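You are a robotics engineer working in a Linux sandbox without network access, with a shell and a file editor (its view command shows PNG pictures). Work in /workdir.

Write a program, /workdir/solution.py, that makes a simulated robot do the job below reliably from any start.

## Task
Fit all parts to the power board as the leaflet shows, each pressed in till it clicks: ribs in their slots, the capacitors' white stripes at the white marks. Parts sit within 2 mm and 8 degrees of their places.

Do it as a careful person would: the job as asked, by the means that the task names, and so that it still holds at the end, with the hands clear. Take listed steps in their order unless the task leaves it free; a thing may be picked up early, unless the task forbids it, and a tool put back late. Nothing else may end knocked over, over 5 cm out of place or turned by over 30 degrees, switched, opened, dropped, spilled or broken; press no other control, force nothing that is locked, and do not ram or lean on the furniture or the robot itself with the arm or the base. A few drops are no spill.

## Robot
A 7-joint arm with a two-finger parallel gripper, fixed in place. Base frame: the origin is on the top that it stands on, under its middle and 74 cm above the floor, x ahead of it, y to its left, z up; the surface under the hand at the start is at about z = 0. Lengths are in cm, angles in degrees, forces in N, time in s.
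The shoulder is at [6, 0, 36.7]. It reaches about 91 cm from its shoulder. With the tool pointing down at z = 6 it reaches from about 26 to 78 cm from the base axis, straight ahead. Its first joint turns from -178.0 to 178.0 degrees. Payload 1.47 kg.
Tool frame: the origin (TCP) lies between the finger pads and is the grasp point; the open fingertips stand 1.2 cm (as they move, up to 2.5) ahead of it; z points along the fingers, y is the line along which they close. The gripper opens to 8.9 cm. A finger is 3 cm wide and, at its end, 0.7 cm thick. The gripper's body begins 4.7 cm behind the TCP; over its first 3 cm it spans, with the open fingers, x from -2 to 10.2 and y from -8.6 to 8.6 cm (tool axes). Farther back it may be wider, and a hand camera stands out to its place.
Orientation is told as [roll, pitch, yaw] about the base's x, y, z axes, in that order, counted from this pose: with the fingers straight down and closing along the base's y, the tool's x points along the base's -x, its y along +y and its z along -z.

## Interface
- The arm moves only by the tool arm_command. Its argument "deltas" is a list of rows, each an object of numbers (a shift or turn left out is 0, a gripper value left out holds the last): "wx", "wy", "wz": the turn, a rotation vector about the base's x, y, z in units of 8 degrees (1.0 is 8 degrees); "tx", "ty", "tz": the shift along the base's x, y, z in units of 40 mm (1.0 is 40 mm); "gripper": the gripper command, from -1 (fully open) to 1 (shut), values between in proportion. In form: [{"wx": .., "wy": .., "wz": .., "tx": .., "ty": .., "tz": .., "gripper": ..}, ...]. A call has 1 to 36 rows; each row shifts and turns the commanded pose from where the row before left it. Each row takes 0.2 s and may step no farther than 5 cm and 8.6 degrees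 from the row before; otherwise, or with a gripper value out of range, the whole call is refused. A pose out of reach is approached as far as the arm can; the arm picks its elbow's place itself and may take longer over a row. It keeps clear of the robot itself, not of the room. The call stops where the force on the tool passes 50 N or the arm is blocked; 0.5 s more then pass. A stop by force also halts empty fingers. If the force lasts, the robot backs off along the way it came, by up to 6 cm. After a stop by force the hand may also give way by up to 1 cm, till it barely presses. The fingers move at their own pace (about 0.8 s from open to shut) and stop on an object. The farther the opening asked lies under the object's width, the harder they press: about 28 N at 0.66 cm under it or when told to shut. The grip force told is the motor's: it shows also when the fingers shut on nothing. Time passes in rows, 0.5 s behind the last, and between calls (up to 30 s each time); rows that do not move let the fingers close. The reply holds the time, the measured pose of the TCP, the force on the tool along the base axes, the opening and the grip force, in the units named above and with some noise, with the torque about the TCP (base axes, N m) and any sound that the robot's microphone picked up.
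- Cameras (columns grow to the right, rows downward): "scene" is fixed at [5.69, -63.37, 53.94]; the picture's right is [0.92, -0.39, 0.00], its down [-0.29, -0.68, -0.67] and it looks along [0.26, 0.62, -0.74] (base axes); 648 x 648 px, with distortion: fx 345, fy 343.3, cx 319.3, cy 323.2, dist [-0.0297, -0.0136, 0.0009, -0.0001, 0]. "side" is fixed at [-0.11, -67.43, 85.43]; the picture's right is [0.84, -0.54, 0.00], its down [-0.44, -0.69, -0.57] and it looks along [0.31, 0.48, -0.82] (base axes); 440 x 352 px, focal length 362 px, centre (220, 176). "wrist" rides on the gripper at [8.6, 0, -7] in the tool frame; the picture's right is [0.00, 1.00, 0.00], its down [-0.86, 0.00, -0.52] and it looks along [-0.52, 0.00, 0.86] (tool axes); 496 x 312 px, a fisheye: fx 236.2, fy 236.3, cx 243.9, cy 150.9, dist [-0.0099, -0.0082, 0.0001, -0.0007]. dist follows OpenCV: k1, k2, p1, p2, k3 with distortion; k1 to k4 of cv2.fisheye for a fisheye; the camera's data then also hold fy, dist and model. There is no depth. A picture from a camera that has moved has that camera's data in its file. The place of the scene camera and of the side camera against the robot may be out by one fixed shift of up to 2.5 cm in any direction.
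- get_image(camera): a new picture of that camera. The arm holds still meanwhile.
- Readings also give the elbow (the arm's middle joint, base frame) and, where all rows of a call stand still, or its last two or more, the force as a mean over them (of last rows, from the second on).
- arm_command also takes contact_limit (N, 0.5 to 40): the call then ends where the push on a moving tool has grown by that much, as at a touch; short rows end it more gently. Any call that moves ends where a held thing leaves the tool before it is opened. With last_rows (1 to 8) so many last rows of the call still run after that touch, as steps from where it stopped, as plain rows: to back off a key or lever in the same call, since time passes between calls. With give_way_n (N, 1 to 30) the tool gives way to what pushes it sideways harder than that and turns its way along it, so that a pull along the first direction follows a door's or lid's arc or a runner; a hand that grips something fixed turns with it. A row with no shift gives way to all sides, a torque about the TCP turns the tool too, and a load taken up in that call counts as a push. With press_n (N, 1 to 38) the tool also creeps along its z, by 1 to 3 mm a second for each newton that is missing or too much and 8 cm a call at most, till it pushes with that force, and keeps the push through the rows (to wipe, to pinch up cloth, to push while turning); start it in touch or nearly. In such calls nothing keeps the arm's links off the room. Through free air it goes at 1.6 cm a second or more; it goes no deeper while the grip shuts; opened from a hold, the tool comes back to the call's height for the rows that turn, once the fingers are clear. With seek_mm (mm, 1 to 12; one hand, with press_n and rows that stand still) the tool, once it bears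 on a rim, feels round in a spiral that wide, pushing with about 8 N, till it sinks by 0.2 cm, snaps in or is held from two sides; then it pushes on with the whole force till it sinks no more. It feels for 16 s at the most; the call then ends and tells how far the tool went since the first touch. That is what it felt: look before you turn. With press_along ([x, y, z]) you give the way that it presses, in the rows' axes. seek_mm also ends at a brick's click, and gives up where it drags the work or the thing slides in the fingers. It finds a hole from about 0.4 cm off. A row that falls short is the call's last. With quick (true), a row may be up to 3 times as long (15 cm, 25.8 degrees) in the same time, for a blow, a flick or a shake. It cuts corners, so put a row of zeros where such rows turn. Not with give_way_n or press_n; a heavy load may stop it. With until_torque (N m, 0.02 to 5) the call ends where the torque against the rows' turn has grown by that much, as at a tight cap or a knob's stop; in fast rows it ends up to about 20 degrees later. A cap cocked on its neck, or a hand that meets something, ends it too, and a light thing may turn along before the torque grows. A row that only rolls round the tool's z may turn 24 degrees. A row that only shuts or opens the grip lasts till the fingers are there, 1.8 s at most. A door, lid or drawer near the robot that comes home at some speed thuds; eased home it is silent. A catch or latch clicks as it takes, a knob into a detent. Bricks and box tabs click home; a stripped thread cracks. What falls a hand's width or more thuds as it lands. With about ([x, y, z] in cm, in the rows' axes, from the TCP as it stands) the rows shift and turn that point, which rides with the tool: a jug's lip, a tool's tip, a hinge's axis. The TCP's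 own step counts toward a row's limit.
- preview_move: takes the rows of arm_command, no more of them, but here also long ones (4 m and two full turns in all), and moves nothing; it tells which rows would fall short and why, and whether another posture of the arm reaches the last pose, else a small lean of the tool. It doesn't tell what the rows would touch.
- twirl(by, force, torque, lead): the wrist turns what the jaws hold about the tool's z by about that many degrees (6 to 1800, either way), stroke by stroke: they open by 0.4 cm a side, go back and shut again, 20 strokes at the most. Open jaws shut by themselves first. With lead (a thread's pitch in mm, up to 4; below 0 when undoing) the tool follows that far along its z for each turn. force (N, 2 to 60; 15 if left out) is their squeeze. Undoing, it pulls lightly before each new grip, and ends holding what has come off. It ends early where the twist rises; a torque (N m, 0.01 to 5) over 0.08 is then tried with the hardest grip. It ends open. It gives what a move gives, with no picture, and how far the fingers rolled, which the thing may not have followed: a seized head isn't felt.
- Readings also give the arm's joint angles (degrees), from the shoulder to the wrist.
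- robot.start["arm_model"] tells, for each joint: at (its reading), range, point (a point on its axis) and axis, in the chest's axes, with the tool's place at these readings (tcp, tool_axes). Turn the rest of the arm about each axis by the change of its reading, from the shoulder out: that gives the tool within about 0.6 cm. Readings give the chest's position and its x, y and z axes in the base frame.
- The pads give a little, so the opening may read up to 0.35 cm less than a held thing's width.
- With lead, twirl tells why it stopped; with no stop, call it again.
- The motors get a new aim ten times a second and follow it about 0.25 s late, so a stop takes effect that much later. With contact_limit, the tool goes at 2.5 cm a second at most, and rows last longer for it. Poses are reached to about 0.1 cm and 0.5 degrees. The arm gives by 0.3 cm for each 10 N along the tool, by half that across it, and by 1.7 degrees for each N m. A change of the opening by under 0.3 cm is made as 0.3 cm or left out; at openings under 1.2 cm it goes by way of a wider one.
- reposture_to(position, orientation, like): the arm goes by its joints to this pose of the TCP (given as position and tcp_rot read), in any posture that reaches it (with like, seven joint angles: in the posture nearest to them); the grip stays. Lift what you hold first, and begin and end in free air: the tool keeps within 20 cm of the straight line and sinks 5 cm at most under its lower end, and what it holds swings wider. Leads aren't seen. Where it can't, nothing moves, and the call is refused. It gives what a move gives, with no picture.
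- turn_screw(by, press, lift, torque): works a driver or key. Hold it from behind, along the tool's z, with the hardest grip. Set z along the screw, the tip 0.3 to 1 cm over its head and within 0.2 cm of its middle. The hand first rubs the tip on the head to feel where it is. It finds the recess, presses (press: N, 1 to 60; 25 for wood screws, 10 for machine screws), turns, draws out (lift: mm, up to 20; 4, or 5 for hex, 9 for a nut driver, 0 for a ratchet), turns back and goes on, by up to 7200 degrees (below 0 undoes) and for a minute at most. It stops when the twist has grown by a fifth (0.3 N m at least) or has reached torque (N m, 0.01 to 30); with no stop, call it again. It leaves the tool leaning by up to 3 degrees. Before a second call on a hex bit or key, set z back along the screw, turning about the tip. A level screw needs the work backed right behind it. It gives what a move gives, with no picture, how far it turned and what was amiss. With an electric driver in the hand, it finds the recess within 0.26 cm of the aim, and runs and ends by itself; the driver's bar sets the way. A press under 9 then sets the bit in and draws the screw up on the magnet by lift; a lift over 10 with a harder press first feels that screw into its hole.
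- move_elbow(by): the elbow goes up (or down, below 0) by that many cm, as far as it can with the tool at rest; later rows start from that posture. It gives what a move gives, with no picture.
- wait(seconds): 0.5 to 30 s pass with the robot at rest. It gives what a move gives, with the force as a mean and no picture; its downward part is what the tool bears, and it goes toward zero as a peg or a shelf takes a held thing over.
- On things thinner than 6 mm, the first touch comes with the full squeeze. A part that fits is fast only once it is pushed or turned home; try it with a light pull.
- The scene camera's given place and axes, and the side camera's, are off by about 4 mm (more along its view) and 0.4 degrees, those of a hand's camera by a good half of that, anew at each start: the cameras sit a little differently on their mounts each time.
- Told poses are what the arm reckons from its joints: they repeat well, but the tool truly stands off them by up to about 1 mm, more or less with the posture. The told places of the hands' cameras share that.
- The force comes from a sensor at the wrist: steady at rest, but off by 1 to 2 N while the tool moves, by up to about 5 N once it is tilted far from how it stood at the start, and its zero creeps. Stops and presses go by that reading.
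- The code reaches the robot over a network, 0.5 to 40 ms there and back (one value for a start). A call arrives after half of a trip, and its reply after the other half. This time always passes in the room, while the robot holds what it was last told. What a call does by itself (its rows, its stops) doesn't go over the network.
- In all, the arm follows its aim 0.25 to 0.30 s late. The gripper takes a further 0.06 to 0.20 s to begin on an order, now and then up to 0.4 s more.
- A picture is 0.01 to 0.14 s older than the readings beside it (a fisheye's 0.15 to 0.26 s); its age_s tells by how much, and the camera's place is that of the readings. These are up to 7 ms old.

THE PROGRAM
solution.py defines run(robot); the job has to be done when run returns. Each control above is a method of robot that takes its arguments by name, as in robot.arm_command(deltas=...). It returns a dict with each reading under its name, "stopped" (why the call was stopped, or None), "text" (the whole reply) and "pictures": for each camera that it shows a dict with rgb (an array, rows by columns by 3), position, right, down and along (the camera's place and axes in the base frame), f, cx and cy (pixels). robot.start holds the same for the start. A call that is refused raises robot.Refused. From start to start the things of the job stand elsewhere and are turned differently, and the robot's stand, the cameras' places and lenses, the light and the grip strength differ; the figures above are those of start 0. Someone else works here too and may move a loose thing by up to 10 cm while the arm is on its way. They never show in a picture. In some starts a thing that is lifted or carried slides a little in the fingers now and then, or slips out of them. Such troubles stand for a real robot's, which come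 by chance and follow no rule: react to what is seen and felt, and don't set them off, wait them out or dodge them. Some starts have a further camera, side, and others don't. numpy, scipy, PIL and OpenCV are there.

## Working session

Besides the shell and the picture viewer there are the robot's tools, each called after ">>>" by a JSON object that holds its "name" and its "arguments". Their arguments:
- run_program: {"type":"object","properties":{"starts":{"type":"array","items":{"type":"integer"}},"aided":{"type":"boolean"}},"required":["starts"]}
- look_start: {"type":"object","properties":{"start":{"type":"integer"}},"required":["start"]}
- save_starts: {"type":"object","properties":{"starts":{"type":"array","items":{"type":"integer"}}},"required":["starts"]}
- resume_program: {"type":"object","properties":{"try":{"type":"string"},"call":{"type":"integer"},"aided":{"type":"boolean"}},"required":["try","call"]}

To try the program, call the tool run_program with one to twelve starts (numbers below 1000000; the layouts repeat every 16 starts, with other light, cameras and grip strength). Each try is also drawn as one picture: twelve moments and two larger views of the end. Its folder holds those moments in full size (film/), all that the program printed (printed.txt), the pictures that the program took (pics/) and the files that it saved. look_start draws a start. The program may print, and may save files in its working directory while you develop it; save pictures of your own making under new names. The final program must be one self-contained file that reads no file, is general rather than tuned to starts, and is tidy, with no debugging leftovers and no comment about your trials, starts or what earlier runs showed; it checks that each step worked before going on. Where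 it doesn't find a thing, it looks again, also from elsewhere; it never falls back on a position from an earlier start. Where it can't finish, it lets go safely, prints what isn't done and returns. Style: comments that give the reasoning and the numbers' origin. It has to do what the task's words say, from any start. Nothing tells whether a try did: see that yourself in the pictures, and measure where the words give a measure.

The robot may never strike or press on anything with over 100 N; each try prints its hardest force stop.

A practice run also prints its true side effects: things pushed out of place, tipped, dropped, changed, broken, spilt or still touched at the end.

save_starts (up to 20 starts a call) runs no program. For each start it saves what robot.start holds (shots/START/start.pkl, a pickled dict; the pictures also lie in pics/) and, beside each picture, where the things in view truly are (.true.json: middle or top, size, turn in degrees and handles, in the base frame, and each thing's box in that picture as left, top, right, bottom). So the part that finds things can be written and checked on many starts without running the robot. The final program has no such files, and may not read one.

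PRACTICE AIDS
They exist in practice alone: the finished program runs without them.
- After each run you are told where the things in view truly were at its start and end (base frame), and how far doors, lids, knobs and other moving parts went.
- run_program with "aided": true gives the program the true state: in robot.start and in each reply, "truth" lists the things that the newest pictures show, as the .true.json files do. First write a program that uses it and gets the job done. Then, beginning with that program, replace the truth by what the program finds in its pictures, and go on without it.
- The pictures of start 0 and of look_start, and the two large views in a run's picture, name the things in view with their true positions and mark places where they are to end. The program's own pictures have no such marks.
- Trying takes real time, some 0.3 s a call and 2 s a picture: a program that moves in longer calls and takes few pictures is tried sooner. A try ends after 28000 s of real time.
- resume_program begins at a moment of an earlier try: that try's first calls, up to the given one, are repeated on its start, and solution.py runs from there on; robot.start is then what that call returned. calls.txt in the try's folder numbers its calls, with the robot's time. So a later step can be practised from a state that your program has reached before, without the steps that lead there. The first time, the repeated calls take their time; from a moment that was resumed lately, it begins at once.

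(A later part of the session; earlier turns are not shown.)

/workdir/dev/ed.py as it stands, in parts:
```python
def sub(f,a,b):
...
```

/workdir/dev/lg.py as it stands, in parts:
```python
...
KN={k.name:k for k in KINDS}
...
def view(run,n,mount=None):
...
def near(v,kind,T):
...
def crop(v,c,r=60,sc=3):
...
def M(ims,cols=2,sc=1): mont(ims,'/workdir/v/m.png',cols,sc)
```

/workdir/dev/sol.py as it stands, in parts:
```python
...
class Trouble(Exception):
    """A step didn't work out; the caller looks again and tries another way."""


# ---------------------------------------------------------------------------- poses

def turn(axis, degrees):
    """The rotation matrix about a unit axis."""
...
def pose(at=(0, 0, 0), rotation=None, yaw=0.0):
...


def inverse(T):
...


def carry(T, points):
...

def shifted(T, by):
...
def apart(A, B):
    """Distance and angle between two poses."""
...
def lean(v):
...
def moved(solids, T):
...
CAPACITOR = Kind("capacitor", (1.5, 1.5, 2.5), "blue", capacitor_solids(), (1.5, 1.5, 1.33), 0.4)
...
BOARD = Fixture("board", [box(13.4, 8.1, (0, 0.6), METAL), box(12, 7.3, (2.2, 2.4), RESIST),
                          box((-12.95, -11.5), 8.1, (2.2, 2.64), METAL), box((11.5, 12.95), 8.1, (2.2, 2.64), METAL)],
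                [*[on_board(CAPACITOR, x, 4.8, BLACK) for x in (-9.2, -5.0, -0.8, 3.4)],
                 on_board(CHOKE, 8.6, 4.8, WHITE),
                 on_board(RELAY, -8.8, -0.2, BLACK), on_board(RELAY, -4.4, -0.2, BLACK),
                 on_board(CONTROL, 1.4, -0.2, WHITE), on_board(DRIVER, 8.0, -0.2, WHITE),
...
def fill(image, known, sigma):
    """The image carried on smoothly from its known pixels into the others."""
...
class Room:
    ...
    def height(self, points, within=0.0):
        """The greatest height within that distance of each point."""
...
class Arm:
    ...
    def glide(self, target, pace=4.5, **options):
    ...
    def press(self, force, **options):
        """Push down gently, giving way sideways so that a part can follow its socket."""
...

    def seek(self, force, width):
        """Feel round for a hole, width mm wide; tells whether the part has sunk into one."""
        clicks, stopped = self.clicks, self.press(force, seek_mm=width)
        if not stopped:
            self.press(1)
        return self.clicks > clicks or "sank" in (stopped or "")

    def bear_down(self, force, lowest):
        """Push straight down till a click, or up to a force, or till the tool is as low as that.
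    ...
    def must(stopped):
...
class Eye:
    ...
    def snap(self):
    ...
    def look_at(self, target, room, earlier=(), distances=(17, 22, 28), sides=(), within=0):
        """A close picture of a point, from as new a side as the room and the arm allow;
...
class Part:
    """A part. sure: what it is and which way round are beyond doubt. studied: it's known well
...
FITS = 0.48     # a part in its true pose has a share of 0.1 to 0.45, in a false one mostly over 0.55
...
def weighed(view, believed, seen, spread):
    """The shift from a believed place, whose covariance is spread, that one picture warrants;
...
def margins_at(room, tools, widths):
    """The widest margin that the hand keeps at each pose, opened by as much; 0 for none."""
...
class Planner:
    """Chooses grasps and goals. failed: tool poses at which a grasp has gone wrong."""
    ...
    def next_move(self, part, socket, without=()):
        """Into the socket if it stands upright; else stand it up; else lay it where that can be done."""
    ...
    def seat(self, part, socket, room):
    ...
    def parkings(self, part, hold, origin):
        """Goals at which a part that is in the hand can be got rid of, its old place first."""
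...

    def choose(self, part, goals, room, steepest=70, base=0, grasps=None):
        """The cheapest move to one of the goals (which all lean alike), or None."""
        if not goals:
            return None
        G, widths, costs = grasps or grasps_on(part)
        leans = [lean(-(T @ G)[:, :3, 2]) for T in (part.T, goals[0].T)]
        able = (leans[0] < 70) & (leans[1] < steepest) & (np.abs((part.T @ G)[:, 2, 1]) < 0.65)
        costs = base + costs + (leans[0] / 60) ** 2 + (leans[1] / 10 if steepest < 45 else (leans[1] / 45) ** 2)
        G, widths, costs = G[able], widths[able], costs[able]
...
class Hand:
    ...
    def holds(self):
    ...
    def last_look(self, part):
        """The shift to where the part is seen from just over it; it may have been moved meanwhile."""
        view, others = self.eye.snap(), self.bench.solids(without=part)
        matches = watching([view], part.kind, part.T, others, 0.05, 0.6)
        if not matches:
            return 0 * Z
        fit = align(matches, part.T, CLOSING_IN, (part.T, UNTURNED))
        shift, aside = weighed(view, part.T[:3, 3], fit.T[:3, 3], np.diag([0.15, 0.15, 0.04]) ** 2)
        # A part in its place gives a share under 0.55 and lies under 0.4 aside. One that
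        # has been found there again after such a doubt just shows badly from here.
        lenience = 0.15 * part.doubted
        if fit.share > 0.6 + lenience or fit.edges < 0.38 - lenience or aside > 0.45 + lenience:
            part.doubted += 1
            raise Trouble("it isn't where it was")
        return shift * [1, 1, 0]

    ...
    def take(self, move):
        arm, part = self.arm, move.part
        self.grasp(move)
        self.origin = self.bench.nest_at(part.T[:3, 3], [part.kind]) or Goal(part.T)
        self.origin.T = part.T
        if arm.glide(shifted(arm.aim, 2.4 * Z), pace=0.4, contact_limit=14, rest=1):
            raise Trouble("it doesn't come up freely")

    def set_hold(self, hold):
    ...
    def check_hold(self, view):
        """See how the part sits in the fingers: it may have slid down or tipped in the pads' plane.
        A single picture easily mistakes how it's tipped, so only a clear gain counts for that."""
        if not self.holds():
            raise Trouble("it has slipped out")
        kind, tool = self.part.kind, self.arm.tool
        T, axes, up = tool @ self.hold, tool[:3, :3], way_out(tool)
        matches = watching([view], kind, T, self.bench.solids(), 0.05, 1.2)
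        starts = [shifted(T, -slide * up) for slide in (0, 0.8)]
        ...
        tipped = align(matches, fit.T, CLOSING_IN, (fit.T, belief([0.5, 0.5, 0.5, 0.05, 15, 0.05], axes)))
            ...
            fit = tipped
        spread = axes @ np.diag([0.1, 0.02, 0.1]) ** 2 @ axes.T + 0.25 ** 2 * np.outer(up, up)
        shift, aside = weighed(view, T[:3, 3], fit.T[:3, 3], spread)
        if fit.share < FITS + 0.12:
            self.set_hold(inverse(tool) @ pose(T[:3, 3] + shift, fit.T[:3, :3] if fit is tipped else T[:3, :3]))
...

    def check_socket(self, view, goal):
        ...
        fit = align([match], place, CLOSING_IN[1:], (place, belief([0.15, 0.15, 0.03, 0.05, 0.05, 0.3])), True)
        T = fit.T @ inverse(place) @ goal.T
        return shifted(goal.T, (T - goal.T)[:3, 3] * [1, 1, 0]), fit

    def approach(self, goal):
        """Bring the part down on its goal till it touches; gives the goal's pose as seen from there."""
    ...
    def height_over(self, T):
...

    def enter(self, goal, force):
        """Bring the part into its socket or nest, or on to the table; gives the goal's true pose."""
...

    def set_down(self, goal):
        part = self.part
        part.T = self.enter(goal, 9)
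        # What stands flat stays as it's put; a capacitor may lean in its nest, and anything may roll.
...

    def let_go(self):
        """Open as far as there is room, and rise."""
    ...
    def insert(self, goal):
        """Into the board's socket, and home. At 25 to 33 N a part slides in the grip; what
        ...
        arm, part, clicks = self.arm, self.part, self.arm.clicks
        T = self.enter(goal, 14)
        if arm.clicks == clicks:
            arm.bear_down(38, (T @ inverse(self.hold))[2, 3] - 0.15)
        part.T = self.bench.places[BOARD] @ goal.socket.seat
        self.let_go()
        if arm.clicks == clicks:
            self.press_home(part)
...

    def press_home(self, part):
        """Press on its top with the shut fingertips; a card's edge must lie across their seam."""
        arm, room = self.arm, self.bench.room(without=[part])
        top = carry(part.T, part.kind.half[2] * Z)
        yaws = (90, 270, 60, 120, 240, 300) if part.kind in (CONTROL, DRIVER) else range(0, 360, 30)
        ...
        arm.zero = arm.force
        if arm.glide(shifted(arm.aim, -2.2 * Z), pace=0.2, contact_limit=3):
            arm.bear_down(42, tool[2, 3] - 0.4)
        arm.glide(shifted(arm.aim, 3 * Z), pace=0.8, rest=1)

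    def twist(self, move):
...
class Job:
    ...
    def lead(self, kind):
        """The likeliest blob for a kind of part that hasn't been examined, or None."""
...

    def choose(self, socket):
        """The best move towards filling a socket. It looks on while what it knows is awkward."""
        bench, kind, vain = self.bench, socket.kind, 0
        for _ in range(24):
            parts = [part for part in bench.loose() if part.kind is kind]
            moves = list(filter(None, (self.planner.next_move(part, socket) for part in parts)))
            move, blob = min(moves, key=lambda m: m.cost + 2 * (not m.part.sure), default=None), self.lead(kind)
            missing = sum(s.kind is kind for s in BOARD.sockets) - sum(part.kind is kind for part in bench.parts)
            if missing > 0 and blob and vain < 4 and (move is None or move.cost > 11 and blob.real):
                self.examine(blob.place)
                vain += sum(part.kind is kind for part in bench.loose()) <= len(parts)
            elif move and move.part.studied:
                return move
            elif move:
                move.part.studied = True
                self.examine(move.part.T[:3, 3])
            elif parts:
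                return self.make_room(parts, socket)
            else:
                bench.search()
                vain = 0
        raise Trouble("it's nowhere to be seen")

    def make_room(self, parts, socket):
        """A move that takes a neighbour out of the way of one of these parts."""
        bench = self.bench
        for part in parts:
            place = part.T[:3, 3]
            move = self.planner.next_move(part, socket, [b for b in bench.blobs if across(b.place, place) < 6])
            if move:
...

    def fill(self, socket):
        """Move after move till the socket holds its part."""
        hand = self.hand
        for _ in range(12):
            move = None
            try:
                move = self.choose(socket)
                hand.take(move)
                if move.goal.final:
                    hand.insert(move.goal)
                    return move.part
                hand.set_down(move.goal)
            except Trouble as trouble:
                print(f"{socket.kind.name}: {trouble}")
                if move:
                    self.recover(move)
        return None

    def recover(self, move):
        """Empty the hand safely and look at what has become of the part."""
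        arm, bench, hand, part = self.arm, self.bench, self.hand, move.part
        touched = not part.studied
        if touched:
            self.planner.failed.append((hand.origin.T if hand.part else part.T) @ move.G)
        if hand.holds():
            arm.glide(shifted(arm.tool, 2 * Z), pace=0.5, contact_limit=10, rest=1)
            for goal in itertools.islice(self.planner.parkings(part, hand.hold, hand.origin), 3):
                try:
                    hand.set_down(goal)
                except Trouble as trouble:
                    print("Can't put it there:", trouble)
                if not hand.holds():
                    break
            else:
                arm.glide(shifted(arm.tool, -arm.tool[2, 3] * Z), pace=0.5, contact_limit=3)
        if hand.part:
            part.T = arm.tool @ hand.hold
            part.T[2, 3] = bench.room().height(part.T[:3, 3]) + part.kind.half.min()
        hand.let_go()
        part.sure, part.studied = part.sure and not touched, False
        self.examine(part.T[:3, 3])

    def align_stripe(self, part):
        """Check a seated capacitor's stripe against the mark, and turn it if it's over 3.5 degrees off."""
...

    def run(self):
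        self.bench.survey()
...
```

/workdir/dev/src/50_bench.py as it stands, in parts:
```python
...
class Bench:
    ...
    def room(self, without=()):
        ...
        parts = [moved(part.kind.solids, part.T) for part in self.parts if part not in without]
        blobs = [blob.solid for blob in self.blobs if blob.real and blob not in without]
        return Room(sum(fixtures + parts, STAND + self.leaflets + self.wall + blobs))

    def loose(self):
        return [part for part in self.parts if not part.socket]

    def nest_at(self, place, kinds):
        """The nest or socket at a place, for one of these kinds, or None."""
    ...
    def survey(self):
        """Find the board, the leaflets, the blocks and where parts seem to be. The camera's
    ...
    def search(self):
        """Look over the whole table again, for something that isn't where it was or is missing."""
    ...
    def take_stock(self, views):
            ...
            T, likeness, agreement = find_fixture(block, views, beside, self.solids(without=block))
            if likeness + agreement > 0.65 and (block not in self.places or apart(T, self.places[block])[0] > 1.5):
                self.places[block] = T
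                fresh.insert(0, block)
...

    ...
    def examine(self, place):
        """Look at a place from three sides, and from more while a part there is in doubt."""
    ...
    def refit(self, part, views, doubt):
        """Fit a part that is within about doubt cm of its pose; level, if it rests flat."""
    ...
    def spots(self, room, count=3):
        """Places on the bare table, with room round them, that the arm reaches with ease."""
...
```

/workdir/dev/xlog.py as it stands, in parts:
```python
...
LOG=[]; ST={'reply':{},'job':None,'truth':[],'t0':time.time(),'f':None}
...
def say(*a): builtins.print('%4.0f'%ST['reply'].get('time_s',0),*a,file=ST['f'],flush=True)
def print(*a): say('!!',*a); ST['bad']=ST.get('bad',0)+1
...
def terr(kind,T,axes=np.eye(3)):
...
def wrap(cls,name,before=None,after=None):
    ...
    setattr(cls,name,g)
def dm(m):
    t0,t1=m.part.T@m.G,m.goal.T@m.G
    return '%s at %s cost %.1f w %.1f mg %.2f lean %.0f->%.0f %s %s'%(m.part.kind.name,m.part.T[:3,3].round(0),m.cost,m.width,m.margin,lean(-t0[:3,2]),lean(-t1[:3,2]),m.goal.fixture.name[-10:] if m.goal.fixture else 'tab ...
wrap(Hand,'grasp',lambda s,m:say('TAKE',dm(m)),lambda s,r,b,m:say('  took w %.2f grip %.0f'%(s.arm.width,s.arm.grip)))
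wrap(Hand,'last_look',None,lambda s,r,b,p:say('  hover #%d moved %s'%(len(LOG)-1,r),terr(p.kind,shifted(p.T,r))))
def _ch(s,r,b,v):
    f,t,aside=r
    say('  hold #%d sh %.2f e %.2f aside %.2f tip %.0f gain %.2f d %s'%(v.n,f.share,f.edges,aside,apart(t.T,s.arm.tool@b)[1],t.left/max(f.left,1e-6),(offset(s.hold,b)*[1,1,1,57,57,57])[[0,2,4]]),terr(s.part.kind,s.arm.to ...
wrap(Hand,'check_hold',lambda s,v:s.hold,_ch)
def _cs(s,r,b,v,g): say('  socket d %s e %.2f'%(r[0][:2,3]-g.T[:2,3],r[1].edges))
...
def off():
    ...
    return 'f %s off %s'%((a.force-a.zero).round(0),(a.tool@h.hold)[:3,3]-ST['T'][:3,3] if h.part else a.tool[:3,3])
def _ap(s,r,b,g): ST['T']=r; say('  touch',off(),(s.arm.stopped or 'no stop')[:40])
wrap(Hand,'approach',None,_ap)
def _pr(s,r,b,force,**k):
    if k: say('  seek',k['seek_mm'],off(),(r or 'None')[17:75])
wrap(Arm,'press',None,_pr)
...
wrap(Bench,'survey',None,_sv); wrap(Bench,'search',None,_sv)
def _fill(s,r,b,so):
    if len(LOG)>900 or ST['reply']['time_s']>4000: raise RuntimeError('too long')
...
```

```bash
cd /workdir/runs; cut -c1-170 014_start6/log.txt | head -62; grep -n "hold #5[6-9]" -B4 -A6 014_start3/log.txt | cut -c1-170 | tail -24
```

```text
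  82 SURVEY #16 mount [-0.14  0.14 -0.08][0.  0.1 0.1] ['[ 35.96 -34.    -0.  ][   0.1   -0.1 -179.7]', '[ 59.76 -32.67  -0.  ][   0.     0.  -179.8]', '[ 10.68 -23.34  -
 104 EXAMINE [ 66. -51.   2.] #16-18 capac ERR[-0.05  0.2  -0.01] tilt 90/90 yaw -89 []
 122 EXAMINE [ 76. -32.   2.] #19-21 capac ERR[-0.12  0.18 -0.01] tilt 90/90 yaw 89 []
 122 TAKE capacitor at [ 76. -32.   1.] cost 7.8 w 2.9 mg 0.40 lean 45->45 ring nests up
 132   hover #22 moved [-0.02  0.04 -0.  ] ERR[-0.14  0.22 -0.01] tilt 90/90 yaw 89
 136   took w 3.00 grip 28
 144   hold #23 sh 0.27 e 0.90 aside 0.17 tip 0 gain 1.00 d [ 0.11  0.11 -0.  ] ERR[0.01 0.08 0.03] tilt 0/1 yaw 7
 144   socket d [-0.08  0.01] e 0.58
 149   touch f [ 1. -1. -0.] off [ 0.07 -0.04  0.46] stopped in row 11: the force on the tool
 166   seek 3 f [-0. -0.  8.] off [ 0.02 -0.11 -0.02] 
 171   hold #24 sh 0.28 e 0.90 aside 0.09 tip 0 gain 1.00 d [-0.06 -0.05 -0.  ] ERR[0.12 0.18 0.06] tilt 0/1 yaw 11
 171   socket d [-0.27 -0.21] e 0.58
 177   touch f [ 2.  0. -1.] off [0.04 0.04 0.52] stopped in row 11: the force on the tool
 194   seek 5 f [0. 0. 8.] off [-0.97 -0.71  0.01] 
 198   hold #25 sh 0.29 e 0.89 aside 0.08 tip 0 gain 1.00 d [-0.05 -0.05  0.  ] ERR[0.07 0.22 0.06] tilt 1/1 yaw 12
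 198   socket d [-0.09 -0.03] e 0.14
 202   touch f [-0. -0.  1.] off [-0.01 -0.01  1.49] stopped in row 5: the force on the tool 
 207   seek 7 f [-1.  0.  7.] off [0.17 0.22 0.96]  it sank and bears again, or is held from two sides; the c
 207   let go at [ 64.03 -32.46   4.36] f [-2.  1.  6.]
 228   stripe #29 turned 4.1 ERR[-0.02  0.11  0.04] tilt 0/0 yaw -1
 228 EXAMINE [ 64. -33.   3.] #26-29 capac ERR[-0.02  0.11  0.04] tilt 0/0 yaw 9 []
 228 TAKE capacitor at [ 64. -32.   4.] cost 0.9 w 2.9 mg 0.60 lean 0->0 board FINAL
 236   hover #30 moved [-0.03  0.01  0.  ] ERR[-0.06  0.13  0.04] tilt 0/0 yaw 9
 240   took w 2.97 grip 28
 244   hold #31 sh 0.34 e 0.67 aside 0.06 tip 0 gain 1.00 d [-0.    0.02 -0.  ] ERR[0.02 0.14 0.  ] tilt 0/0 yaw 9
 244   socket d [ 0.04 -0.17] e 0.47
 248   touch f [ 1.  0. -0.] off [-0.    0.04  1.07] stopped in row 8: the force on the tool 
 266   seek 3 f [2. 0. 8.] off [0.02 0.2  0.51] 
 270   hold #32 sh 0.32 e 0.69 aside 0.05 tip 0 gain 1.00 d [-0.  0.  0.] ERR[0.03 0.15 0.07] tilt 0/1 yaw 9
 270   socket d [ 0.   -0.16] e 0.44
 275   touch f [ 1. -1.  0.] off [0.01 0.   1.04] stopped in row 8: the force on the tool 
 292   seek 5 f [-1. -0.  8.] off [0.02 0.13 0.5 ] 
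 296   hold #33 sh 0.32 e 0.71 aside 0.07 tip 0 gain 1.00 d [-0.01 -0.03 -0.  ] ERR[-0.05  0.23  0.01] tilt 0/1 yaw 8
 296   socket d [-0.03 -0.19] e 0.46
 302   touch f [1. 0. 0.] off [-0.    0.02  1.08] stopped in row 8: the force on the tool 
 320   seek 7 f [-1. -0.  8.] off [0.05 0.21 0.52] 
 323 !! capacitor: it doesn't go down there
 327   hold #34 sh 0.35 e 0.66 aside 0.09 tip 0 gain 1.00 d [-0.01 -0.03 -0.  ] ERR[-0.05  0.15  0.11] tilt 0/1 yaw 8
 327   socket d [-0.01  0.11] e 0.19
 332   touch f [-0. -0.  1.] off [-0.03  0.04  0.04] stopped in row 14: the force on the tool
 332   let go at [ 63.8  -32.32   4.38] f [0. 0. 0.]
 353   stripe #38 turned 2.7 ERR[-0.04  0.1   0.03] tilt 0/0 yaw -1
 353 EXAMINE [ 64. -32.   4.] #35-38 capac ERR[-0.04  0.1   0.03] tilt 0/0 yaw 9 []
 353 TAKE capacitor at [ 64. -32.   4.] cost 0.9 w 2.9 mg 0.60 lean 0->0 board FINAL
 362   hover #39 moved [ 0.02  0.01 -0.  ] ERR[-0.02  0.11  0.03] tilt 0/0 yaw 9
 367   took w 2.97 grip 28
 371   hold #40 sh 0.36 e 0.73 aside 0.04 tip 0 gain 1.01 d [-0.01 -0.04 -0.  ] ERR[0.05 0.15 0.02] tilt 0/0 yaw 9
 371   socket d [0.05 0.  ] e 0.44
 375   touch f [ 1. -1.  0.] off [ 0.03 -0.05  1.1 ] stopped in row 8: the force on the tool 
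 382   seek 3 f [0. 1. 8.] off [-0.06  0.03  0.58]  it sank and bears again, or is held from two sides; the c
 388     heard: snap
 389   bear  6@0.73 14@0.72 18@0.70 24@0.62 22@0.25 1@0.25 side N 2 drift 0.04 rot 0.6
 389   let go at [ 45.18 -38.68   4.99] f [ 0. -0.  0.]
 398   stripe #41 turned 12.0 ERR[ 0.09  0.06 -0.01] tilt 0/3 yaw -3
 398 TAKE capacitor at [ 45. -39.   5.] cost 0.9 w 2.9 mg 0.60 lean 0->0 board FINAL
 405   hover #42 moved [-0.19  0.14  0.  ] ERR[-0.1   0.2  -0.01] tilt 0/3 yaw -3
 410   took w 3.00 grip 28
 412   let go at [ 45.13 -38.59   4.91] f [ 4. -1. -0.]
 421   stripe #43 turned 2.2 ERR[-0.01  0.16 -0.01] tilt 0/2 yaw -2
 421 TAKE control card at [ 11. -30.   3.] cost 2.8 w 0.2 mg 0.60 lean 0->0 board FINAL
 428   hover #44 moved [ 0.03  0.09 -0.  ] ERR[-0.06  0.03 -0.03] tilt 0/0 yaw -0
 432   took w 0.21 grip 24
108- 451   let go at [11.96 45.42  2.27] f [-0.  0.  0.]
109- 454 TAKE yellow fuse at [28. 14.  3.] cost 2.8 w 0.8 mg 0.60 lean 0->0 board FINAL
110- 461   hover #55 moved [ 0.03  0.02 -0.  ] ERR[ 0.12  0.11 -0.03] tilt 0/2 yaw -1
111- 465   took w 0.79 grip 28
112: 475   hold #56 sh 0.39 e 0.69 aside 0.09 tip 9 gain 0.90 d [0.01 0.02 0.  ] ERR[-0.    0.18 -0.04] tilt 0/1 yaw -0
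113- 475   socket d [ 0.02 -0.08] e 0.67
114- 480   touch f [ 0.  1. -0.] off [-0.03  0.15  1.36] stopped in row 10: the force on the tool
115- 490     heard: snap
116- 490   seek 3 f [-0.  1.  7.] off [-0.04  0.15 -0.02]  it sank and bears again, or is held from two sides; the c
117- 490   let go at [30.89 45.54  4.07] f [-1.  1.  7.]
118- 493 TAKE orange fuse at [28. 20.  3.] cost 2.6 w 0.8 mg 0.60 lean 0->0 board FINAL
119- 500   hover #57 moved [0.03 0.04 0.  ] ERR[ 0.03  0.09 -0.07] tilt 0/2 yaw -1
120- 504   took w 0.79 grip 28
121: 515   hold #58 sh 0.52 e 0.77 aside 0.43 tip 3 gain 0.96 d [0.08 0.47 0.  ] ERR[-0.03 -0.35 -0.02] tilt 0/3 yaw -0
122- 515   socket d [0.02 0.01] e 0.54
123: 517   hold #59 sh 0.40 e 0.78 aside 0.13 tip 4 gain 0.92 d [ 0.01  0.14 -0.  ] ERR[ 0.04 -0.31 -0.18] tilt 0/3 yaw -0
124- 517   socket d [-0.06  0.06] e 0.55
125- 520   touch f [ 0. -0.  0.] off [-0.03 -0.08  1.67] stopped in row 8: the force on the tool 
126- 523   seek 3 f [-1. -5.  7.] off [-0.08 -0.4   0.3 ]  it sank and bears again, or is held from two sides; the c
127- 529     heard: snap
128- 530   bear  4@0.45 10@0.45 15@0.44 20@0.39 18@-0.03 -0@-0.03 side N 4 drift 0.05 rot 0.6
129- 530   let go at [30.79 49.94  3.9 ] f [-0. -3. -1.]
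```

```bash
cd /workdir/dev; cat > t47.py <<'E'
from lg import *
ims=[]
for run,n in (('014_start12',34),('014_start12',36),('014_start3',29),('014_start3',56),('014_start3',58),('014_start3',59)):
    v=view(run,n); st=v.st; T=st['tool']@st['hold']; k=KN[st['held']]
    t=near(v,k,T); print(run,n,k.name,'true in tool',carry(inverse(st['tool']),t['centre']).round(2),'believed',st['hold'][:3,3].round(2),t['tilt'],t['yaw'])
    ims.append(crop(v,T[:3,3],60,3))
M(ims,3)
E
python3 t47.py
```

```text
014_start12 34 control card true in tool [ 0.05 -0.04  3.2 ] believed [0.08 0.   3.33] 0 0.0
014_start12 36 driver card true in tool [-0.01 -0.11  3.32] believed [0.02 0.   3.33] 0 0.0
014_start3 29 control card true in tool [-0.03 -0.11  3.34] believed [0.04 0.   3.35] 0 -90.0
014_start3 56 yellow fuse true in tool [-0.18  0.01  3.16] believed [-0.01  0.    3.17] 1 -90.0
014_start3 58 orange fuse true in tool [0.4  0.03 3.63] believed [-0.02  0.    3.18] 3 90.0
014_start3 59 orange fuse true in tool [ 0.37 -0.03  3.61] believed [0.05 0.   3.65] 3 90.0
```

View /workdir/v/m.png

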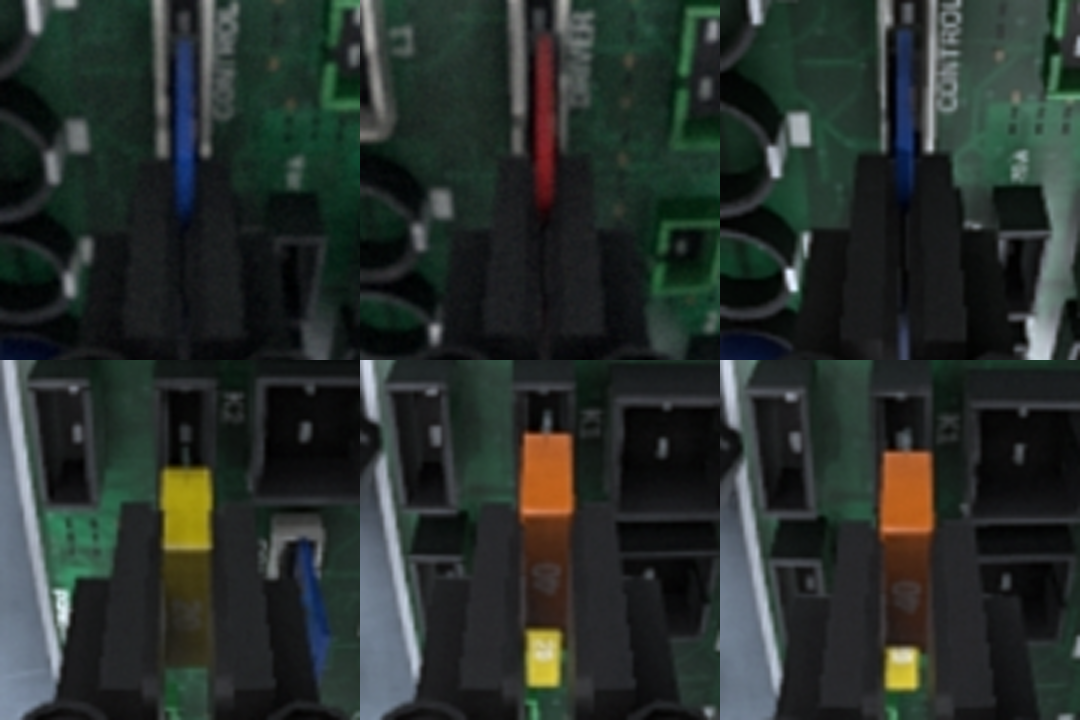

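```bash
cd /workdir/dev; cp -r src src_bak7; cat ed.py build.py; python3 - <<'E'
from lg import *
v=view('014_start3',58); print(v.truth[0]); print(sorted({t['name'] for t in v.truth}))
E
cat fake.py; cat t42.py
```

```text
def sub(f,a,b):
    f='/workdir/dev/src/'+f; s=open(f).read(); assert s.count(a)==1,(f,s.count(a),a); open(f,'w').write(s.replace(a,b))
import glob,sys
src=''.join(open(f).read() for f in sorted(glob.glob('/workdir/dev/src/*.py')))
open('/workdir/dev/sol.py','w').write(src)
if len(sys.argv)>1:
    extra=''.join('\n\n'+open(f).read() for f in sys.argv[1:] if f!='final')
    open('/workdir/solution.py','w').write(src+extra)
{'name': 'capacitor', 'centre': [30.6, 76.3, 1.5], 'size': [3.0, 3.0, 5.0], 'yaw': 61.0, 'tilt': 90, 'foot_top_z': [0.0, 3.0]}
['capacitor', 'control card', 'driver card', 'kitting block', 'long terminal block', 'orange fuse', 'relay', 'ring choke', 'short terminal block', 'yellow fuse']
from t_util import *
class Fake:
    class Refused(Exception): pass
    def __init__(s,n=0,q=None):
        s.start=pickle.load(open('/workdir/shots/%d/start.pkl'%n,'rb')); s.c=Chain(s.start); s.q=np.array(s.start['joint angles'] if q is None else q,float)
        s.T=s.c.forward(s.q[None])[0][0]; s.w=8.88; s.t=0; s.start={**s.start,**s.reply()}; s.calls=[]
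    def reply(s):
        return {'position':s.T[:3,3].tolist(),'tcp_rot':Rotation.from_matrix(s.T[:3,:3]@DOWN).as_euler('xyz',degrees=True).tolist(),'joint angles':s.q.tolist(),'gripper_width':s.w,'grip_force':0,'contact_force':[0,0,0],'text':'','stopped':None,'time_s':s.t}
    def arm_command(s,deltas,**k):
        for r in deltas:
            st=np.array([r.get(x,0) for x in('tx','ty','tz','wx','wy','wz')])*np.repeat([4,np.radians(8)],3)
            s.T=nudged(s.T,st); s.w=8.88*(1-r['gripper'])/2; s.t+=.2
            if st.any():
                q=s.c.postures(s.T,1.)
                if len(q): s.q=q[np.sum((q-s.q)**2,1).argmin()]
                else: print('fake: unreachable row')
        s.t+=.5; s.calls.append('rows%d'%len(deltas)); return s.reply()
    def reposture_to(s,position,orientation,like):
        s.t+=.75+np.abs(s.q-like).max()/50; s.q=np.array(like); s.T=s.c.forward(s.q[None])[0][0]; s.calls.append('swing'); return s.reply()
def bench(run,q=None):
    info=pickle.load(open('/workdir/runs/%s/info.pkl'%run,'rb')); r=Fake(0,q); a=Arm(r); e=Eye(a); b=Bench(a,e)
    e.gain,e.mount=info['gain'],info['mount']
    b.places={f:info['places'][f.name] for f in(BOARD,RING_BLOCK,CARD_BLOCK) if f.name in info['places']}
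    b.leaflets=[Solid(T,s.half,s.colour) for T,s in zip(info['leaflets'],LEAFLET*2)]; b.wall=[Solid(info['wall'],(110,4,45),WHITE)]
    return b,info
from lg import *
run='013_start6'
b=bench(run,183); b.spots=lambda room:[(np.array([7.,-46.5,0]),0.8)]; pl=Planner(b); part=[p for p in b.parts if p.kind is CHOKE][0]
m=pl.next_move(part,BOARD.sockets[4]); print(m.cost,desc(m.goal.T),desc(m.goal.T@m.G))
b=bench(run,184); st=L(run)[184][4]; a=b.arm
a.load=carry(st['hold'],skin(CHOKE.solids,.8)); a.opening=0; a.robot.T=a.tool
room=b.room()
_n=Arm.note
def note(s,r): _n(s,r); print(desc(s.tool),s.joints.round(0),s.robot.calls[-1:])
Arm.note=note
a.travel(shifted(m.goal.T,1.3*Z)@inverse(st['hold']),room)
print(a.chain.forward(a.joints[None])[1][0].round(0))
```

```bash
cd /workdir/dev; cat > e1.py <<'E'
from ed import sub
sub('00_head.py','''    """A step didn't work out; the caller looks again and tries another way."""
''','''    """A step didn't work out; the caller looks again and tries another way."""


class Moved(Trouble):
    """A thing isn't where it was last seen."""
''')
sub('30_arm.py','''    def seek(self, force, width):
        """Feel round for a hole, width mm wide; tells whether the part has sunk into one."""
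        clicks, stopped = self.clicks, self.press(force, seek_mm=width)
        if not stopped:
            self.press(1)
        return self.clicks > clicks or "sank" in (stopped or "")

''','')
sub('60_hand.py','''raise Trouble("it isn't where it was")''','''raise Moved("it isn't where it was")''')
sub('60_hand.py','''        if arm.glide(shifted(arm.aim, 2.4 * Z), pace=0.4, contact_limit=14, rest=1):
            raise Trouble("it doesn't come up freely")
''','''        arm.must(arm.glide(shifted(arm.aim, 2.4 * Z), pace=0.4, contact_limit=14, rest=1))
''')
sub('60_hand.py','''        spread = axes @ np.diag([0.1, 0.02, 0.1]) ** 2 @ axes.T + 0.25 ** 2 * np.outer(up, up)
        shift, aside = weighed(view, T[:3, 3], fit.T[:3, 3], spread)
''','''        for spread in (0.12, 0.4):      # as it was gripped, or slid any way between the pads
            shift, aside = weighed(view, T[:3, 3], fit.T[:3, 3], axes @ np.diag([spread, 0.02, spread]) ** 2 @ axes.T)
            if aside < 0.25 or shift @ up > 0:
                break
''')
sub('60_hand.py','''        T = fit.T @ inverse(place) @ goal.T
''','''        if goal.fixture is not BOARD and fit.edges < 0.3:       # in its place it gives over 0.4
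            raise Moved("the block isn't where it was")
        T = fit.T @ inverse(place) @ goal.T
''')
a=open('src/60_hand.py').read()
i,j=a.index('    def enter(self'),a.index('    def set_down')
a=a[:i]+'''    def works_in(self, T, force, width):
        """Whether a part that has touched a socket gets inside: pushed straight, else by feeling
        round, width mm wide. Inside, it rests on the catch, 0.5 to 0.6 over its seat."""
        arm, clicks, touched = self.arm, self.arm.clicks, self.height_over(T)
        arm.press(force)
        inside = arm.clicks > clicks or self.height_over(T) < min(touched - 0.3, 0.72)
        if not inside:
            sank = "sank" in (arm.press(force, seek_mm=width) or "")
            inside = arm.clicks > clicks or self.height_over(T) < (1.0 if sank else 0.72)
        arm.press(1)
        return inside

    def enter(self, goal):
        """Bring the part into its socket or nest, or on to the table; gives the goal's true pose.
        A block stands loose, and a hard push or a wide spiral would drag it along."""
        arm, kind = self.arm, self.part.kind
        for force, width in ((14, 3), (14, 5), (14, 7)) if goal.final else ((6, 2), (6, 3), (6, 3)):
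            T = self.approach(goal)
            if not goal.final and self.height_over(T) < 0.7 or goal.socket and self.works_in(T, force, width):
                return T
            arm.must(arm.glide(shifted(arm.aim, (kind.depth + 1 - self.height_over(T)) * Z), pace=0.5))
        raise Trouble("it doesn't go down there")

'''+a[j:]
open('src/60_hand.py','w').write(a)
sub('60_hand.py','self.enter(goal, 9)','self.enter(goal)')
sub('60_hand.py','self.enter(goal, 14)','self.enter(goal)')
sub('60_hand.py','''        if arm.clicks == clicks:
            self.press_home(part)
        if arm.clicks == clicks:
            raise Trouble("it didn't click")
''','''        if arm.clicks == clicks and not self.press_home(part):
            raise Trouble("it doesn't go home")
''')
sub('60_hand.py','''        """Press on its top with the shut fingertips; a card's edge must lie across their seam."""
        arm, room = self.arm, self.bench.room(without=[part])
''','''        """Press on its top with the shut fingertips (a card's edge must lie across their seam).
        Tells whether it's home: it clicks, or its top is felt to be where it belongs."""
        arm, room, clicks = self.arm, self.bench.room(without=[part]), self.arm.clicks
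''')
sub('60_hand.py','''        if arm.glide(shifted(arm.aim, -2.2 * Z), pace=0.2, contact_limit=3):
            arm.bear_down(42, tool[2, 3] - 0.4)
        arm.glide(shifted(arm.aim, 3 * Z), pace=0.8, rest=1)
''','''        there = bool(arm.glide(shifted(arm.aim, -2.2 * Z), pace=0.2, contact_limit=3))
        if there:
            arm.bear_down(42, tool[2, 3] - 0.4)
        home = there and (arm.clicks > clicks or abs(arm.tool[2, 3] - tool[2, 3]) < 0.25)
        arm.glide(shifted(arm.aim, 3 * Z), pace=0.8, rest=1)
        return home
''')
# bench
sub('50_bench.py','''        blobs = [blob.solid for blob in self.blobs if blob.real and blob not in without]
''','''        # Over the board's own green and black, a faint blob is as a rule only the board.
        blobs = [blob.solid for blob in self.blobs if blob.real and blob not in without
                 and (blob.strength > 0.45 or not self.over_board(blob.place))]
''')
sub('50_bench.py','''    def loose(self):
''','''    def over_board(self, place):
        return np.all(np.abs(carry(inverse(self.places[BOARD]), place)[:2]) < (13.4, 8.1))

    def loose(self):
''')
sub('50_bench.py','''            if likeness + agreement > 0.65 and (block not in self.places or apart(T, self.places[block])[0] > 1.5):
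''','''            known = block in self.places and np.all(np.less(apart(T, self.places[block]), (0.6, 3)))
            if likeness + agreement > 0.65 and not known:
''')
a=open('src/70_job.py').read()
i,j=a.index('    def choose(self'),a.index('    def make_room')
a=a[:i]+'''    def choose(self, socket):
        """The best move towards filling a socket. It looks on while what it knows is awkward."""
        bench, kind, vain, searches = self.bench, socket.kind, 0, 0
        for _ in range(30):
            parts = [part for part in bench.loose() if part.kind is kind]
            moves = list(filter(None, (self.planner.next_move(part, socket) for part in parts)))
            # What has fallen on the board is in the way, and goes first.
            move = min(moves, default=None,
                       key=lambda m: m.cost + 2 * (not m.part.sure) - 20 * bench.over_board(m.part.T[:3, 3]))
            missing = sum(s.kind is kind for s in BOARD.sockets) - sum(part.kind is kind for part in bench.parts)
            blob = self.lead(kind)
            if missing > 0 and blob and vain < 4 and (move is None or move.cost > 11 and blob.real):
                self.examine(blob.place)
                vain += sum(part.kind is kind for part in bench.loose()) <= len(parts)
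            elif move and move.part.studied:
                return move
            elif move:
                move.part.studied = True
                self.examine(move.part.T[:3, 3])
            elif parts:
                return self.make_room(parts, socket)
            elif searches < 2:
                bench.search()
                vain, searches = 0, searches + 1
            else:
                break
        raise Trouble("it's nowhere to be seen")

'''+a[j:]
i,j=a.index('    def fill(self'),a.index('    def align_stripe')
a=a[:i]+'''    def fill(self, socket):
        """Move after move till the socket holds its part; gives that part."""
        hand, stuck = self.hand, 0
        for _ in range(20):
            move = None
            try:
                move = self.choose(socket)
                hand.take(move)
                if move.goal.final:
                    hand.insert(move.goal)
                    return move.part
                hand.set_down(move.goal)
            except Trouble as trouble:
                print(f"{socket.kind.name}: {trouble}")
                stuck += move is None
                if stuck > 2:
                    break
                if move:
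                    self.recover(move, isinstance(trouble, Moved))
        raise Trouble(f"the {socket.kind.name} can't be fitted")

    def empty_hand(self):
        """Put what is held where it's safe, let go, and rise."""
        arm, hand, part = self.arm, self.hand, self.hand.part
        if hand.holds():
            arm.glide(shifted(arm.tool, 2 * Z), pace=0.5, contact_limit=10, rest=1)
            for goal in itertools.islice(self.planner.parkings(part, hand.hold, hand.origin), 3):
                try:
                    hand.set_down(goal)
                except Trouble as trouble:
                    print("Can't put it there:", trouble)
                if not hand.holds():
                    break
            else:
                arm.glide(shifted(arm.tool, -arm.tool[2, 3] * Z), pace=0.5, contact_limit=3)
        if hand.part:
            part.T = arm.tool @ hand.hold
            part.T[2, 3] = self.bench.room().height(part.T[:3, 3]) + part.kind.half.min()
        hand.let_go()

    def recover(self, move, moved):
        """Empty the hand and look at what has become of the part; at the whole table,
        if a block may have been moved."""
        bench, part, held = self.bench, move.part, self.hand.part
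        touched = not part.studied
        if touched:
            self.planner.failed.append((self.hand.origin.T if held else part.T) @ move.G)
        self.empty_hand()
        part.sure, part.studied = part.sure and not touched, False
        self.examine(part.T[:3, 3])
        if moved and (held or part not in bench.parts and bench.nest_at(part.T[:3, 3], [part.kind])):
            bench.search()

'''+a[j:]
i=a.index('    def run(self')
a=a[:i]+'''    def inspect(self):
        """See that every part is still home; feel for those that don't show it plainly."""
        bench, views = self.bench, []
        for x in (-5, 5, 0):
            views.append(bench.eye.look_at(carry(bench.places[BOARD], (x, 0, 4)), bench.room(), views, distances=(22, 27)))
        for part in [part for part in bench.parts if part.socket]:
            fit = bench.refit(part, views, 0.3)
            if (fit.share > FITS + 0.15 or apart(fit.T, part.T)[0] > 0.3) and not self.hand.press_home(part):
                part.socket = None

    def run(self):
        self.bench.survey()
        for socket in BOARD.sockets:
            part = self.fill(socket)
            if part.kind is CAPACITOR:
                self.align_stripe(part)
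        self.inspect()

    def finish(self):
        """Leave the hand empty and clear, and tell what isn't done."""
        self.empty_hand()
        self.arm.glide(shifted(self.arm.aim, 8 * Z))
        fitted = [part.socket for part in self.bench.parts]
        left = [socket.kind.name for socket in BOARD.sockets if socket not in fitted]
        print("Not fitted: " + ", ".join(left) if left else "All parts are fitted.")


def run(robot):
    job = Job(robot)
    try:
        job.run()
    except (Trouble, robot.Refused) as trouble:
        print("Stopped:", trouble)
    job.finish()
'''
open('src/70_job.py','w').write(a)
E
PYTHONPATH=. python3 e1.py && python3 build.py && python3 -c "import sol"; cat t_util.py; grep -n "^PLAN\b" sol.py
```

```text
import sys; sys.path.insert(0,'/workdir/dev')
from sol import *
import sol, pickle, time
from mont import mont
np.set_printoptions(suppress=True,precision=3,linewidth=200)
def he(x): return pose(x[:3],Rotation.from_rotvec(np.array(x[3:6])*.01).as_matrix())
def show(m,T,sc=3):
    m.compare(T); d,f=m.render(m.model,T); p=m.paint(f)
    e=np.clip(128+2*(m.image-p)*m.visible[...,None],0,255)
    o=np.hstack([m.image,p*(0.6+.4*m.visible[...,None]),e]).clip(0,255).astype(np.uint8)[...,::-1]
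    return cv2.resize(o,None,fx=sc*m.step,fy=sc*m.step,interpolation=cv2.INTER_CUBIC)
def desc(T): return '%s rot %s'%(np.round(T[:3,3],2),np.round(Rotation.from_matrix(T[:3,:3]).as_euler('xyz',degrees=True),1))
def resid(m,model,T):
    m.model=model
    d,f=m.render(model,T); p=m.paint(f)
    return ((m.image-p)*m.visible[...,None])
def fitp(make,p,ms,Ts,its=5,h=.04,verbose=True,hp=False):
    """make(**p)->Model ; ms matches ; Ts pose per match (fixed)"""
    keys=list(p); p=dict(p)
    for it in range(its):
        mod=make(**p)
        for m,T in zip(ms,Ts): m.model=mod; m.compare(T)
        def R(q):
            mod=make(**q); r=[resid(m,mod,T) for m,T in zip(ms,Ts)]
            if hp: r=[e-blur(e,3) for e in r]
            return np.concatenate([e.reshape(-1,3) for e in r])
        r=R(p); w=np.repeat(1/(1+np.sum(r**2,1)/(3*30.**2)),3); cost=np.mean(np.log1p(np.sum(r**2,1)/(3*30.**2)))
        J=np.stack([(R({**p,k:p[k]+h})-R({**p,k:p[k]-h})).ravel()/(2*h) for k in keys],1)
        H=(J.T*w)@J; s=-np.linalg.solve(H+np.eye(len(keys))*1e5,(J.T*w)@r.ravel())*1.5
        s=s.clip(-.15,.15)
        for k,v in zip(keys,s): p[k]+=v
    if verbose: print('%.4f'%cost,{k:round(float(v),3) for k,v in p.items()},'last step %.3f'%np.abs(s).max())
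    return p
CAMT=pose((8.6,0,-7),np.array([[0,1,0],[-.8568,0,-.5156],[-.5156,0,.8568]]).T)
def openfingers(v):
    return moved([box(1.6,(s*4.3,s*5.9),(-3,1.4),BLACK) for s in(-1,1)],v.told@inverse(CAMT))
def views15(tag):
    L=pickle.load(open('/workdir/runs/003_start15/log.pkl','rb')); M=he(np.load('/workdir/dev/he15.npy'))
    V=[View(l[1],M,.85) for l in L if l[0] in tag]
    for v in V: v.hand=openfingers(v)
    return V
def loadviews(path,tags=None,M=np.eye(4),gain=1.):
    out=[]
    for l in pickle.load(open('/workdir/runs/'+path,'rb')):
        if tags is None or l[0] in tags:
            v=View(l[1],M,gain); w=l[2]['gripper_width']; tool=v.told@inverse(CAMERA)
            v.hand=moved(finger_solids(w,w)+bulk_solids(w)[:5],tool); v.truth=l[3] if len(l)>3 else []; v.tag=l[0]; out.append(v)
    return out
1082:PLAN = np.stack(np.meshgrid(*[np.arange(-PLAN_SPAN, PLAN_SPAN, PLAN_CELL)] * 2, [0.0], indexing="ij"), -1)[:, :, 0]
```

```bash
cd /workdir/runs/014_start3; ls; ls film | head -20; cat printed.txt | head; du -sh . ..; df -h /workdir | tail -1
```

```text
calls.txt
film
film.png
log.pkl
log.txt
pics
printed.txt
solution.py
table.pkl
00_0s.png
01_35s.png
02_75s.png
03_110s.png
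04_139s.png
05_176s.png
06_208s.png
07_261s.png
08_306s.png
09_380s.png
10_446s.png
11_537s.png
END fitted 4 troubles 1 sim 537 real 543
30M	.
1.2G	..
/dev/vda        252G  2.7G   79G   4% /
```

```bash
cd /workdir/dev; cat > e2.py <<'E'
a=open('xlog.py').read()
a=a.replace('''lambda s,r,b,m:say('  took w %.2f grip %.0f'%(s.arm.width,s.arm.grip)))''','''lambda s,r,b,m:(REF and s.eye.snap(),say('  took #%d w %.2f grip %.0f'%(len(LOG)-1,s.arm.width,s.arm.grip),intool(s))))''')
a=a.replace("def dm(m):","""REF=True
def intool(h):
    c=[t for t in ST['truth'] if t['name']==h.part.kind.name]
    if not c: return ''
    T=h.arm.tool@h.hold; tr=min(c,key=lambda t:np.linalg.norm(T[:3,3]-t['centre'])); p=carry(inverse(h.arm.tool),tr['centre'])
    if ST.get('p0') is None or ST.get('who') is not h.origin or sys._getframe(1).f_code.co_name=='<lambda>':
        first=sys._getframe(1).f_code.co_name=='<lambda>'
        if first: ST['p0']=p; return ''
    d=p-ST['p0']
    return 'SLID%s'%d if np.linalg.norm(d)>.3 else ''
def dm(m):""")
a=a.replace("terr(s.part.kind,s.arm.tool@s.hold))\nwrap(Hand,'check_hold'","terr(s.part.kind,s.arm.tool@s.hold),intool(s))\nwrap(Hand,'check_hold'")
a=a.replace("    if k: say('  seek',k['seek_mm'],off(),(r or 'None')[17:75])","    if force>1: say('  seek %d'%k['seek_mm'] if k else '  press',off(),(r or 'None')[17:45])")
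a=a.replace("(s.arm.stopped or 'no stop')[:40])","'' if 'force on' in (s.arm.stopped or '') else (s.arm.stopped or 'no stop')[:60])")
i=a.index('def _fill')
a=a[:i]+'''wrap(Hand,'press_home',None,lambda s,r,b,p:say('  press_home',p.kind.name,r))
def _in(s,r,b):
    for p in s.bench.parts:
        if p.socket: say('FINAL',p.kind.name,terr(p.kind,s.bench.places[BOARD]@p.socket.seat))
wrap(Job,'inspect',None,_in)
def _fill(s,r,b,so):
    if len(LOG)>800 or ST['reply']['time_s']>3600: raise RuntimeError('too long')
wrap(Job,'examine',None,_fill)
wrap(Job,'fill',lambda s,so:say('SOCKET',BOARD.sockets.index(so),so.kind.name,'real %.0f'%(time.time()-ST['t0'])))
_init=Job.__init__
def init(s,robot): _init(s,robot); ST['job']=s
Job.__init__=init
_run=run
def run(robot):
    ST['f']=open('log.txt','w'); ST['t0']=time.time()
    try: _run(robot)
    except BaseException: say(traceback.format_exc()[-1500:]); builtins.print('CRASH')
    finally:
        j=ST['job']
        m='END fitted %d troubles %d sim %.0f real %.0f'%(sum(bool(p.socket) for p in j.bench.parts),ST.get('bad',0)-1,ST['reply']['time_s'],time.time()-ST['t0']); say(m); builtins.print(m)
        pickle.dump(LOG,open('log.pkl','wb')); pickle.dump((j.bench.bare,j.bench.table),open('table.pkl','wb'))
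'''
open('xlog.py','w').write(a)
E
python3 e2.py; python3 - <<'E'
a=open('/workdir/dev/xlog.py').read()
i,j=a.index("    if ST.get('p0') is None"),a.index("    d=p-ST['p0']")
a=a[:i]+"    if first: ST['p0']=p\n"+a[j:]
a=a.replace("def intool(h):","def intool(h,first=False):").replace("s.arm.grip),intool(s))","s.arm.grip),intool(s,True))")
open('/workdir/dev/xlog.py','w').write(a)
E
cat > t48.py <<'E'
# is every socket accessible with all earlier parts in place, for all layouts?
from lg import *
import json,glob
for run,n in (('014_start3',31),('014_start6',44),('014_start12',33),('014_start1',30)):
    b=bench(run,n); p=Planner(b); b.parts=[]; spot=b.spots(b.room())[0][0]; out=[]
    for so in BOARD.sockets:
        k=so.kind; part=Part(k,pose(spot+k.half[2]*Z),True); m=p.seat(part,so,b.room())
        t=m.goal.T@m.G; out.append('%.1f/%.2f/%.0f/%.1f'%(m.cost,margins_at(b.room(),t[None],np.array([m.width]))[0],lean(-t[:3,2]),m.width))
        part.T=b.places[BOARD]@so.seat; part.socket=so; b.parts.append(part)
    print(run,' '.join(out))
E
python3 build.py xlog.py; time python3 t48.py
```

```text
014_start3 0.9/0.60/0/2.9 1.0/0.60/0/2.9 1.0/0.60/0/2.9 1.0/0.60/0/2.9 0.8/0.60/0/1.4 1.0/0.60/0/2.8 2.0/0.25/0/2.8 1.2/0.60/0/0.2 1.3/0.60/0/0.2 2.1/0.60/0/2.9 2.3/0.40/0/2.9 1.4/0.40/0/0.8 1.4/0.40/0/0.8 1.4/0.60/0/2.2 1.5/0.60/0/3.2
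014_start6 1.1/0.60/0/2.9 1.2/0.60/0/2.9 1.2/0.60/0/2.9 1.2/0.60/0/2.9 0.9/0.60/0/1.4 1.2/0.60/0/2.8 2.2/0.25/0/2.8 1.5/0.60/0/0.2 1.6/0.60/0/0.2 2.3/0.60/0/2.9 2.1/0.25/0/0.8 1.5/0.40/0/0.8 1.6/0.40/0/0.8 1.7/0.60/0/2.2 2.2/0.60/0/3.2
014_start12 1.0/0.60/0/2.9 1.1/0.60/0/2.9 1.0/0.60/0/2.9 0.9/0.60/0/2.9 0.7/0.60/0/1.4 1.2/0.60/0/2.8 2.1/0.25/0/2.8 1.2/0.60/0/0.2 1.2/0.60/0/0.2 2.2/0.25/0/0.8 2.3/0.25/0/0.8 2.0/0.40/0/0.8 1.6/0.40/0/0.8 1.4/0.60/0/2.2 1.4/0.60/0/3.2
014_start1 2.2/0.60/0/2.9 2.4/0.60/0/2.9 2.3/0.60/0/2.9 2.1/0.60/0/2.9 1.6/0.60/0/1.4 3.0/0.60/0/2.8 3.9/0.25/0/2.8 3.1/0.60/0/0.2 3.0/0.60/0/0.2 4.2/0.60/0/2.9 4.3/0.40/0/2.9 4.2/0.25/0/0.8 4.4/0.25/0/0.8 3.4/0.60/0/2.2 3.3/0.60/0/3.2
real	0m45.481s
user	0m38.205s
sys	0m6.027s
```

```bash
cd /workdir
(for i in $(seq 1 30); do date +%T; free -m | sed -n 2p; ps aux --sort=-%cpu | head -4 | cut -c1-150; sleep 120; done > /tmp/mon.txt 2>&1 &)
```

```text
(no output)
```

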